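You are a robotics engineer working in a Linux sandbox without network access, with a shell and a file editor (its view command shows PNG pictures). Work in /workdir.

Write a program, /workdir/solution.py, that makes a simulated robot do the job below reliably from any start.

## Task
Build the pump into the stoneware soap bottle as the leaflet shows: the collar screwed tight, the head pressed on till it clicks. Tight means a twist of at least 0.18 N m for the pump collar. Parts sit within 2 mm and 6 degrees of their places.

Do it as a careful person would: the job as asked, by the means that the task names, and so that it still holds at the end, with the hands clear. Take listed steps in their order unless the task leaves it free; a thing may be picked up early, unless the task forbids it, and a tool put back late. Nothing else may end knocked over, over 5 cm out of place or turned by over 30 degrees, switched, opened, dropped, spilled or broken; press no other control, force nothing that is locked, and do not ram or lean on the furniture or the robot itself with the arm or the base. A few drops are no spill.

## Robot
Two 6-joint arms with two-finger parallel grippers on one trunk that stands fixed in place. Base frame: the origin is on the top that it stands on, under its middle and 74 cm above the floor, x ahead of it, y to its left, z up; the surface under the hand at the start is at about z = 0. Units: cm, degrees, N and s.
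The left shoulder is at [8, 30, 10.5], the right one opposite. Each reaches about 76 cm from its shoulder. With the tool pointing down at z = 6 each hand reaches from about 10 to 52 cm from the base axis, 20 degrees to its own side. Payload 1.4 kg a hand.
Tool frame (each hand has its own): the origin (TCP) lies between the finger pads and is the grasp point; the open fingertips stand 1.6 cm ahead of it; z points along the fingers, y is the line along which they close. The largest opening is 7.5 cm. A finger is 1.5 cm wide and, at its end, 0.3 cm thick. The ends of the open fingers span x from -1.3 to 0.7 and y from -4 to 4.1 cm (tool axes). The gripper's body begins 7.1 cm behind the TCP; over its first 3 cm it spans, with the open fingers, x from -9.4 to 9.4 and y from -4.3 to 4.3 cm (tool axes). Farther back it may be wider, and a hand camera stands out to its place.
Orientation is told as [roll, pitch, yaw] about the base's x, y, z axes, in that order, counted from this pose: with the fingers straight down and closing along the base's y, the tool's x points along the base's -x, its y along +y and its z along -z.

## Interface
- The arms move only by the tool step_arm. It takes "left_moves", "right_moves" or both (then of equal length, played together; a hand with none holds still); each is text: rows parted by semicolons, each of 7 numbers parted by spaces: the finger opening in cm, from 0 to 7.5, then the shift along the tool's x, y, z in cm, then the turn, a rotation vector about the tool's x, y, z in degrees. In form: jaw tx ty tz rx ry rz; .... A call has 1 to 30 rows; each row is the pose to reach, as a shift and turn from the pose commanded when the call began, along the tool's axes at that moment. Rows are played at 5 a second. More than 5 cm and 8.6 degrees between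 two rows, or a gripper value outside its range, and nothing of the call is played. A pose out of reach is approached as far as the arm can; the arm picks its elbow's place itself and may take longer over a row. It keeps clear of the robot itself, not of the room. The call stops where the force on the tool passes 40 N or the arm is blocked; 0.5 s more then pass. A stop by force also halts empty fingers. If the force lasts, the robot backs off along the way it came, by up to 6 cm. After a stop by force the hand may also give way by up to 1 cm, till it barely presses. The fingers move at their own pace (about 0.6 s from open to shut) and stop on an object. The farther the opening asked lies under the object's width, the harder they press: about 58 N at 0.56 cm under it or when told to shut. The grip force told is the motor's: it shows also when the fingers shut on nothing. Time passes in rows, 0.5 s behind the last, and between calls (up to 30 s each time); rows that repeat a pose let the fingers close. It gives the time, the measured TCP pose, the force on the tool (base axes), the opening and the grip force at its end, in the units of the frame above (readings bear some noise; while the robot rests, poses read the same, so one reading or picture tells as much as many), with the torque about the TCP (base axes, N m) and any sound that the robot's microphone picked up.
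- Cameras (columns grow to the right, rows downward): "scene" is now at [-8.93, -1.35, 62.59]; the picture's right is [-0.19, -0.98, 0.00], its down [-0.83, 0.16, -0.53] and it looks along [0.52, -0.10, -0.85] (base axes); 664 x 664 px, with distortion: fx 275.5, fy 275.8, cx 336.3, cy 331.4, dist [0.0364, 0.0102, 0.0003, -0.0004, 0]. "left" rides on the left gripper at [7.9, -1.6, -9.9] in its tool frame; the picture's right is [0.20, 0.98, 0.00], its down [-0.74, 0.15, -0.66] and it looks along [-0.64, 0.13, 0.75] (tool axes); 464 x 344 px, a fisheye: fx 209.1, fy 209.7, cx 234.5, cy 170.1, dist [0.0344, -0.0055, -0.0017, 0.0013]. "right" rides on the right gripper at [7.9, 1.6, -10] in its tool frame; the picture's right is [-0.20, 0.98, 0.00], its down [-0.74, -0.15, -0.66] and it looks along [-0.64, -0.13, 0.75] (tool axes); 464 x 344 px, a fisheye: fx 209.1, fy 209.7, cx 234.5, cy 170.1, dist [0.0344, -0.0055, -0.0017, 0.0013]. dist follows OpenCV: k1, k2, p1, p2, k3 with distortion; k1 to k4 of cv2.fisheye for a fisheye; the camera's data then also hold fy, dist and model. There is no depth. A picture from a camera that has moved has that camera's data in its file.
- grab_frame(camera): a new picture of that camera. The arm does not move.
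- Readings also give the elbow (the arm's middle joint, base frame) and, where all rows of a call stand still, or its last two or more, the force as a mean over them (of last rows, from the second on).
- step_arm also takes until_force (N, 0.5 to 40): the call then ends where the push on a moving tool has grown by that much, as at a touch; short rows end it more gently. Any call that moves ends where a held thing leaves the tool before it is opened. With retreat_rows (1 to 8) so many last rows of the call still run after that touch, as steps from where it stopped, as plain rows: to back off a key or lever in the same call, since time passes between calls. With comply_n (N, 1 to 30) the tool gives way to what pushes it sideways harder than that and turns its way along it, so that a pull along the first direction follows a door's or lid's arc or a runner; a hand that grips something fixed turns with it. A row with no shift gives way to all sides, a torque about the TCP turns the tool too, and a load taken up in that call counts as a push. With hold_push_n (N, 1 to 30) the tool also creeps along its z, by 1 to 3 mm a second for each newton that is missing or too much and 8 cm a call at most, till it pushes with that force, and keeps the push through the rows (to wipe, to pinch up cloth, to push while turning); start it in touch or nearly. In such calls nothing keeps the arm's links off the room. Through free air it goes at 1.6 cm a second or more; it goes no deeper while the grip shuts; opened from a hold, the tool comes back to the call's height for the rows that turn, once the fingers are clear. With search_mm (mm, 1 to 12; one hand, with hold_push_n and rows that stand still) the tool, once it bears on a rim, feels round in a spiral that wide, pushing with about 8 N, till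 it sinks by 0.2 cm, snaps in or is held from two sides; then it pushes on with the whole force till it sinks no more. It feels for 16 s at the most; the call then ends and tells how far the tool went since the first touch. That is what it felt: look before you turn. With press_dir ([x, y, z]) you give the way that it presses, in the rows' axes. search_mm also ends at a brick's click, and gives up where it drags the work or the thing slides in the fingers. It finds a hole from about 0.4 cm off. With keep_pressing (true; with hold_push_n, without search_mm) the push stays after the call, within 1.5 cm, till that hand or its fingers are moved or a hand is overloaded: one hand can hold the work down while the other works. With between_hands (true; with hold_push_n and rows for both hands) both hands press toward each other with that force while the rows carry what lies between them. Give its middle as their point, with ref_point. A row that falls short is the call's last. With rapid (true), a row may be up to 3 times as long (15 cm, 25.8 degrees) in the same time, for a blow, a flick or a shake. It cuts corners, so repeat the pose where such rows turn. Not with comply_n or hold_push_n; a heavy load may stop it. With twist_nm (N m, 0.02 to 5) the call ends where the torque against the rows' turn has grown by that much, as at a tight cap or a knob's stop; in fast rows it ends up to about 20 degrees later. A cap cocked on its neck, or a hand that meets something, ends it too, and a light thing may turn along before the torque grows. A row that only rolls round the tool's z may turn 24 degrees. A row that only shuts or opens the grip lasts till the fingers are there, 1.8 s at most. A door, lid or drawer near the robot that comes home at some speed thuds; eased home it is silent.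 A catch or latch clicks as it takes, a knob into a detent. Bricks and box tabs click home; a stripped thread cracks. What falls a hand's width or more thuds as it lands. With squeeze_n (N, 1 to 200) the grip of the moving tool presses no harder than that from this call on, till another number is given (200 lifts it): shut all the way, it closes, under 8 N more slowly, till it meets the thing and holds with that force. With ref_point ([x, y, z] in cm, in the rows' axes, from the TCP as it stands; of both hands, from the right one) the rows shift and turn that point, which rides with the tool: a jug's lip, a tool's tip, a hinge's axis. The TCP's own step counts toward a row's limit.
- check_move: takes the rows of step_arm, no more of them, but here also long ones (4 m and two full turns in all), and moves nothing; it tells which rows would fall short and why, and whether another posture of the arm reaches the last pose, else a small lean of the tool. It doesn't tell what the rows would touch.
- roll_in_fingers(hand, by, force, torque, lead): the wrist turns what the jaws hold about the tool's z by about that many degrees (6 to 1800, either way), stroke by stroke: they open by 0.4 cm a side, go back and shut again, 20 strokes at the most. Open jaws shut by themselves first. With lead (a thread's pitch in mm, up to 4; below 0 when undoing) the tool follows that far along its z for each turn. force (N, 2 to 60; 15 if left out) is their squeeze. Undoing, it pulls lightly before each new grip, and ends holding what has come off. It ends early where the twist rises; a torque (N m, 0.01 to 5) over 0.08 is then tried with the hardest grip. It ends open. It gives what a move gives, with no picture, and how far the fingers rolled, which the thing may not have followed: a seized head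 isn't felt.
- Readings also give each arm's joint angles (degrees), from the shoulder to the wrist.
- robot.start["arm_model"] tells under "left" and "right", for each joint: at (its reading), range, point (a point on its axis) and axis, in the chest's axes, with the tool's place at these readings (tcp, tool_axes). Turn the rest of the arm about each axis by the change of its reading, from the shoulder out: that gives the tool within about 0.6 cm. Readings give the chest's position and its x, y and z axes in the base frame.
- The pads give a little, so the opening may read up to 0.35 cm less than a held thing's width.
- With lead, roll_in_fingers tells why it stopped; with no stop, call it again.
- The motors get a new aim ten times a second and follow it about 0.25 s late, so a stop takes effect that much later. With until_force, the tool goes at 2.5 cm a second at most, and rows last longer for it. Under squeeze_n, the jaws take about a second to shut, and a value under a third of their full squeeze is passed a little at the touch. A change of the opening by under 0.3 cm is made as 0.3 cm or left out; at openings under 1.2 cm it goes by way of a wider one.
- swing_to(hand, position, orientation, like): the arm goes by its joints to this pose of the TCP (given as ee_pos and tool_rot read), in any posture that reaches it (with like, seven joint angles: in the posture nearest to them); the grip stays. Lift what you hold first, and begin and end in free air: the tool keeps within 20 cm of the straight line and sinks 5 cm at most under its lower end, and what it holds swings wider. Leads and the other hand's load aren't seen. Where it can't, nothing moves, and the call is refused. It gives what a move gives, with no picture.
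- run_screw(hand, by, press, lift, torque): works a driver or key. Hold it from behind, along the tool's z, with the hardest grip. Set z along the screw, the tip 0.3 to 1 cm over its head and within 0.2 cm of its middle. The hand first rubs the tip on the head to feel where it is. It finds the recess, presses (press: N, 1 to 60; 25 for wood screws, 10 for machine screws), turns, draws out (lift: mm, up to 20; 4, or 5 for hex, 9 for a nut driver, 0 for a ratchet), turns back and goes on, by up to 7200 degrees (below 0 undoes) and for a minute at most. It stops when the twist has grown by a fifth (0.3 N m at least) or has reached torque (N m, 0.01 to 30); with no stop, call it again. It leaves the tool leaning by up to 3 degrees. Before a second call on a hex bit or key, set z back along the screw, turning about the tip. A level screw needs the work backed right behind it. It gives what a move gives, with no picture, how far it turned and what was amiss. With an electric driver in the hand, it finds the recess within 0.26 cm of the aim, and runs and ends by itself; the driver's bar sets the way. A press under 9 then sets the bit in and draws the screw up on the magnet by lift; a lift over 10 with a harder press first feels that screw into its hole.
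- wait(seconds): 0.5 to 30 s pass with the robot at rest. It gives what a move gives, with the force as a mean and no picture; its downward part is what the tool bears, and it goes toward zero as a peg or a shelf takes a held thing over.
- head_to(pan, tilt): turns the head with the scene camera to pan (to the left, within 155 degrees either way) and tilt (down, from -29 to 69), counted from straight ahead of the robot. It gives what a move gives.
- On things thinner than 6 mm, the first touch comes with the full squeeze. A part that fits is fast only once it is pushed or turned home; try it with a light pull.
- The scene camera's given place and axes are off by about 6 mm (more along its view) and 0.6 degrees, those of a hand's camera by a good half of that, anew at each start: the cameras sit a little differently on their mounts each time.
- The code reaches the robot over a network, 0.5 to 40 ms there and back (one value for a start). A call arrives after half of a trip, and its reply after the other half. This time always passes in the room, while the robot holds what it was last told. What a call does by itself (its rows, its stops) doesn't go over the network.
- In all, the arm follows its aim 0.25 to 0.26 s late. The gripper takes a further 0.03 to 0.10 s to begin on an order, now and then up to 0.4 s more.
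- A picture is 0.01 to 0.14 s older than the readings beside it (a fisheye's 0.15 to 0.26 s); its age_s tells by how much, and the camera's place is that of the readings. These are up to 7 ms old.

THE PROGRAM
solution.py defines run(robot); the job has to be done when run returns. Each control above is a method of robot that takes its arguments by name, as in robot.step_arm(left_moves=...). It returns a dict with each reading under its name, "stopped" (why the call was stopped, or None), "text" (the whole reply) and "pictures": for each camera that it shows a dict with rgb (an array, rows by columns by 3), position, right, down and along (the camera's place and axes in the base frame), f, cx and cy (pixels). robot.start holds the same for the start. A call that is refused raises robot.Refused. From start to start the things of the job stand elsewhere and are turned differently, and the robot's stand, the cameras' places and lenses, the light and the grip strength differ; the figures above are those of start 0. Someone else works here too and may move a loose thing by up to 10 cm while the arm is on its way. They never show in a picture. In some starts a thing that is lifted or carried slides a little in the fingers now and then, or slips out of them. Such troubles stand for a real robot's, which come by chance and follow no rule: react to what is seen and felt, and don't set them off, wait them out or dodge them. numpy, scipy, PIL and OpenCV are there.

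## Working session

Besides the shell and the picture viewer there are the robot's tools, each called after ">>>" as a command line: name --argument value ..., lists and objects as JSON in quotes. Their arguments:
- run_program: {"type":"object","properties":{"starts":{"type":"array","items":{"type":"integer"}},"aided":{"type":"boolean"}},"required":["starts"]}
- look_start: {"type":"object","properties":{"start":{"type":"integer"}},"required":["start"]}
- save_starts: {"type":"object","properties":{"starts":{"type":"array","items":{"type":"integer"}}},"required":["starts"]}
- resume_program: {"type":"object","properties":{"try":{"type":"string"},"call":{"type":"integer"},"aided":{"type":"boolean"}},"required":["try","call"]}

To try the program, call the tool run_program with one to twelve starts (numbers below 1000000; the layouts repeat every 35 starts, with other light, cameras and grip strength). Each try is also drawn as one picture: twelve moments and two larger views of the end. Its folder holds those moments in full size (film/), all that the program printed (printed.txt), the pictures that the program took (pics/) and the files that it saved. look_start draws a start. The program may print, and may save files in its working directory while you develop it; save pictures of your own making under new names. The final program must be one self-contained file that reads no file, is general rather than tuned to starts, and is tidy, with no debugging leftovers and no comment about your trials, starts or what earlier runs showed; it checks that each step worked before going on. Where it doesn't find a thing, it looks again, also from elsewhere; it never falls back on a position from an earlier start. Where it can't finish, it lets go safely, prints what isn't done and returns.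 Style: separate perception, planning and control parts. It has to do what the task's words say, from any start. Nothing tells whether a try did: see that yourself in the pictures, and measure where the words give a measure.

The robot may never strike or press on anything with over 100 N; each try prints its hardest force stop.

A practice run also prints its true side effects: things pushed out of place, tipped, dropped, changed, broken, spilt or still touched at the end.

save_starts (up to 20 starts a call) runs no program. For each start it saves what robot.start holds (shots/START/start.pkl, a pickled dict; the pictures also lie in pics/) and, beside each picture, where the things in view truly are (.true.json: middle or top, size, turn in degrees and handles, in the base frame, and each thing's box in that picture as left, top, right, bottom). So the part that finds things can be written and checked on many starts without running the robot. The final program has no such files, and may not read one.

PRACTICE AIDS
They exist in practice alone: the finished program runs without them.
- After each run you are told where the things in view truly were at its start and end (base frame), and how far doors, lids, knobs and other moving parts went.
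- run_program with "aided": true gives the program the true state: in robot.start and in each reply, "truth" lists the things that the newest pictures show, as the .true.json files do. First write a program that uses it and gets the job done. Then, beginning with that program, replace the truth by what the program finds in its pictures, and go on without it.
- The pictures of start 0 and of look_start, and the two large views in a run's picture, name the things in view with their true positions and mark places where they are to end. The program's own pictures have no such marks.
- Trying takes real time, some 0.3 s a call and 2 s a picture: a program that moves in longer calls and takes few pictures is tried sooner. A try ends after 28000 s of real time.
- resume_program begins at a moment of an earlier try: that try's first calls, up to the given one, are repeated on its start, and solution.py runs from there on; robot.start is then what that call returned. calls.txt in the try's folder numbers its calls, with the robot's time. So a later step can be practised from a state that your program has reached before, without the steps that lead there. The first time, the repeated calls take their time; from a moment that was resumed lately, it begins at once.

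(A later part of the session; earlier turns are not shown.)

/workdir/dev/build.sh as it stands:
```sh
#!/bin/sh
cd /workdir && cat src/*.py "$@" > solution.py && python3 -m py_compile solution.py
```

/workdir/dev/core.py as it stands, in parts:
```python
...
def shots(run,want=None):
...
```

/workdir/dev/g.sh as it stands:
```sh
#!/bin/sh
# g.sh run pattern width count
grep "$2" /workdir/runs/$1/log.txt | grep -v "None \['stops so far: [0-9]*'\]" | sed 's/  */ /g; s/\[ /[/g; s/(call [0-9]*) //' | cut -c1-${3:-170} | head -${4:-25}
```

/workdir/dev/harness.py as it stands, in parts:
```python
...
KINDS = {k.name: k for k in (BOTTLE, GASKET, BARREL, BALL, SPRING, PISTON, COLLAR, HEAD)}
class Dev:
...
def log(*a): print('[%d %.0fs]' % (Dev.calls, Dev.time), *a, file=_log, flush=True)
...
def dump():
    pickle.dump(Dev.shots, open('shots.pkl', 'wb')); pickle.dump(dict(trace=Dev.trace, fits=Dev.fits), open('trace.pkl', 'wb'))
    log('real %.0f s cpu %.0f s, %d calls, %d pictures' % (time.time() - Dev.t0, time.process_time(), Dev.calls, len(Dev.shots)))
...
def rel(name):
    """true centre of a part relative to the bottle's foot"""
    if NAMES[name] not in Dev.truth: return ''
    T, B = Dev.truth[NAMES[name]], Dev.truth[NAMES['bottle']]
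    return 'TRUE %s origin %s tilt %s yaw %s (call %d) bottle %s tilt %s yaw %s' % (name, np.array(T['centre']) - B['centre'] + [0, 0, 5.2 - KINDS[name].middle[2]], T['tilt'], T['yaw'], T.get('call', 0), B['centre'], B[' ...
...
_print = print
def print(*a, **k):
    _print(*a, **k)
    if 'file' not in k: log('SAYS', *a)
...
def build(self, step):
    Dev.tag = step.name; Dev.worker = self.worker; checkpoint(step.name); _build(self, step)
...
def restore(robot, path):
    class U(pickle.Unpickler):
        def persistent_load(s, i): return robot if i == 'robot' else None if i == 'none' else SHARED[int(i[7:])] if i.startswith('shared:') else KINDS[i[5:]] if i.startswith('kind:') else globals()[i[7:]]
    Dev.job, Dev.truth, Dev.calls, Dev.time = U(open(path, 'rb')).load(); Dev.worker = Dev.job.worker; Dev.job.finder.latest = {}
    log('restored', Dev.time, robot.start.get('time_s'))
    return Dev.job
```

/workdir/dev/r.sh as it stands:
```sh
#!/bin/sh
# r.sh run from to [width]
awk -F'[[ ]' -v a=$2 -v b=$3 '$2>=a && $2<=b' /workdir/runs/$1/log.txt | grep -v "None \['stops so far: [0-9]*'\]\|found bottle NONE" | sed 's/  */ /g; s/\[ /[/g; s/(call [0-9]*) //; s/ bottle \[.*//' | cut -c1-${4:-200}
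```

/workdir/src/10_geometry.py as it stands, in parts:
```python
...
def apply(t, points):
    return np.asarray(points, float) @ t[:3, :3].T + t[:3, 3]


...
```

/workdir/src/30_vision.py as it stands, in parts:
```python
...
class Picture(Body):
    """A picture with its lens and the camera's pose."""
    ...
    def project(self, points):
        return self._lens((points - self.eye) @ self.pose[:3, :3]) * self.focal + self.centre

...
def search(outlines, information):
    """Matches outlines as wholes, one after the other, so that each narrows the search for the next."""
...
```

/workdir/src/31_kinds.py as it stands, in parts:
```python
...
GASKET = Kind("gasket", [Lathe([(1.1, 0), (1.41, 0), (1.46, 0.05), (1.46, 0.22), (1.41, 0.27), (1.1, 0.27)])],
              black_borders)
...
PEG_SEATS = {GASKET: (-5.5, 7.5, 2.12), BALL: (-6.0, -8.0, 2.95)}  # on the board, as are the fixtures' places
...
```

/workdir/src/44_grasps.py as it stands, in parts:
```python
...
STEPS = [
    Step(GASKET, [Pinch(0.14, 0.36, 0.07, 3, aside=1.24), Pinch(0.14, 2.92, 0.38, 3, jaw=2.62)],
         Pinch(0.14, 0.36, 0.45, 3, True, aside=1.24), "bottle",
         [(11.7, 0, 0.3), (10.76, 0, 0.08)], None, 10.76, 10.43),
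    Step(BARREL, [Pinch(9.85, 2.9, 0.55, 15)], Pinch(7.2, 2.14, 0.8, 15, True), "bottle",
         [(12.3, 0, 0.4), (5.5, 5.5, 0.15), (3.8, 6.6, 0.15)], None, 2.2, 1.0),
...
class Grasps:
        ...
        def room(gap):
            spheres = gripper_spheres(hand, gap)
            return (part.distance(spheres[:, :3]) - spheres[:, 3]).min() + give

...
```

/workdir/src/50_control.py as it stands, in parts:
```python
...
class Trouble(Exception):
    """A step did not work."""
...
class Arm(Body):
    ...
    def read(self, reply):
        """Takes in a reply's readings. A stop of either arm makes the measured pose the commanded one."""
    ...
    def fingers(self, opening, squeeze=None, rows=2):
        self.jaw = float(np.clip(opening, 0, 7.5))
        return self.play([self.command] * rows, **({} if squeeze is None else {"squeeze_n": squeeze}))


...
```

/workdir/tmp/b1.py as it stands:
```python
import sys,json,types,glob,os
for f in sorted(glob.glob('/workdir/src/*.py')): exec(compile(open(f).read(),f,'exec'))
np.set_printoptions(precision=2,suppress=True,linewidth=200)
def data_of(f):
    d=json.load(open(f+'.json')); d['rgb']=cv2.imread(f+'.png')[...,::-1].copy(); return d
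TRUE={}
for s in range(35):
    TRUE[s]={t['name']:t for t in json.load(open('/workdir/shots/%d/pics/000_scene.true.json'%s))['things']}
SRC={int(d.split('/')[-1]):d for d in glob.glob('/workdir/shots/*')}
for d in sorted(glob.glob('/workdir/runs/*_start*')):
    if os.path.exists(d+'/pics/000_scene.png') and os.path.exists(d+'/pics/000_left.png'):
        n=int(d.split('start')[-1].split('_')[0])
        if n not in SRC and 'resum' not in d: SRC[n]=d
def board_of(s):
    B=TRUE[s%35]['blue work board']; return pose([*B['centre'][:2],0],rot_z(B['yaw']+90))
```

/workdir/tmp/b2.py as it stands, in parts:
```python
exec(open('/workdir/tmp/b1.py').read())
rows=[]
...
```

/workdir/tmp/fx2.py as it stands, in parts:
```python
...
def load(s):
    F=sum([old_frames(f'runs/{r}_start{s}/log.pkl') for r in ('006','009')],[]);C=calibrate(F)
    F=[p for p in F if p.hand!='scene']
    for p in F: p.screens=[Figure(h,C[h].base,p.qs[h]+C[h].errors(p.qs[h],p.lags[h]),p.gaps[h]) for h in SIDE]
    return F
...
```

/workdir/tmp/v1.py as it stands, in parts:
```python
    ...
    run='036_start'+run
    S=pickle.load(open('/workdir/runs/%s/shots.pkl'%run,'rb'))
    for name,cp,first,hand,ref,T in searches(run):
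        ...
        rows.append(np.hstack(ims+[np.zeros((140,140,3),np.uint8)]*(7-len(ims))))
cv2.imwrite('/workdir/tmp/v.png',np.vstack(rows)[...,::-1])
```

>>> run_program --starts '[3004,3006]' --aided true

```text
start 3004: the program ran to its end; ended at 1064 s after 685 calls; force stops 0; side effects: none; picture: runs/057_start3004/film.png
truly, at the start (base frame, cm): stoneware bottle middle [39.1, 3.8, 6.4], turned -115.0 degrees; neck gasket middle [27.4, 16.8, 2.3], turned -93.0 degrees; pump barrel middle [41.5, 17.7, 2.2], turned -73.0 degrees; pump spring middle [43.2, 12.4, 2.3], turned 132.0 degrees; pump piston middle [31.3, -0.3, 3.0], turned 87.0 degrees; pump collar middle [32.1, -7.4, 2.7], turned 178.0 degrees; pump head middle [20.7, 8.6, 2.3], turned -164.0 degrees; blue work board middle [32.4, 9.0, 2.4], turned -93.0 degrees; soap pump leaflet middle [63.3, -0.1, 13.3], turned -102.0 degrees; salts carton middle [54.5, 65.5, 1.0], turned -175.0 degrees
truly, at the end (base frame, cm): stoneware bottle middle [39.6, -1.1, 6.4], turned -125.0 degrees; pump piston middle [39.6, -1.1, 13.4], turned 80.0 degrees; pump collar middle [39.6, -1.1, 11.9], turned 95.0 degrees; pump head middle [38.1, -0.7, 15.3], turned -103.0 degrees; blue work board middle [32.4, 9.0, 2.4], turned -93.0 degrees
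the bottle is not where it was
The pump is built.

start 3006: the program ran to its end; ended at 1141 s after 731 calls; force stops 0; side effects: none; picture: runs/057_start3006/film.png
truly, at the start (base frame, cm): stoneware bottle middle [40.4, -8.0, 6.4], turned -15.0 degrees; neck gasket middle [27.5, 4.5, 2.3], turned -90.0 degrees; pump barrel middle [26.3, 17.8, 1.5], turned -118.0 degrees; valve ball middle [27.0, -11.0, 2.9], turned -90.0 degrees; pump spring middle [42.5, 18.2, 1.1], turned 114.0 degrees; pump piston middle [33.6, -10.0, 3.0], turned 128.0 degrees; pump collar middle [20.4, -8.0, 2.7], turned 120.0 degrees; pump head middle [13.7, -18.8, 1.1], turned 31.0 degrees; blue work board middle [33.0, -3.0, 2.4], turned -90.0 degrees; salts carton middle [54.5, 55.5, 1.0], turned -175.0 degrees; soap pump leaflet middle [62.4, -1.2, 13.3], turned -89.0 degrees; lavender soap middle [54.0, 63.5, 1.1], turned 175.0 degrees; nail brush middle [66.0, 55.5, 1.1], turned 170.0 degrees; gift box leaflet middle [35.1, 70.0, 13.3], turned 90.0 degrees; upper deck middle [18.5, 65.0, 1.0], turned -90.0 degrees; balm tin middle [65.5, 63.5, 1.0], turned 90.0 degrees
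truly, at the end (base frame, cm): stoneware bottle middle [40.3, -7.9, 6.4], turned -17.0 degrees; pump piston middle [40.4, -7.9, 13.4], turned 127.0 degrees; pump collar middle [40.3, -7.9, 11.9], turned 13.0 degrees; pump head middle [39.3, -9.0, 15.3], turned -46.0 degrees; blue work board middle [33.0, -3.0, 2.4], turned -90.0 degrees; upper deck middle [18.5, 65.0, 1.0], turned -90.0 degrees; salts carton middle [54.5, 55.5, 1.0], turned -175.0 degrees; gift box leaflet middle [35.1, 70.0, 13.3], turned 90.0 degrees
the gasket has slipped out of the fingers
the spring is not where it was seen
The pump is built.
```

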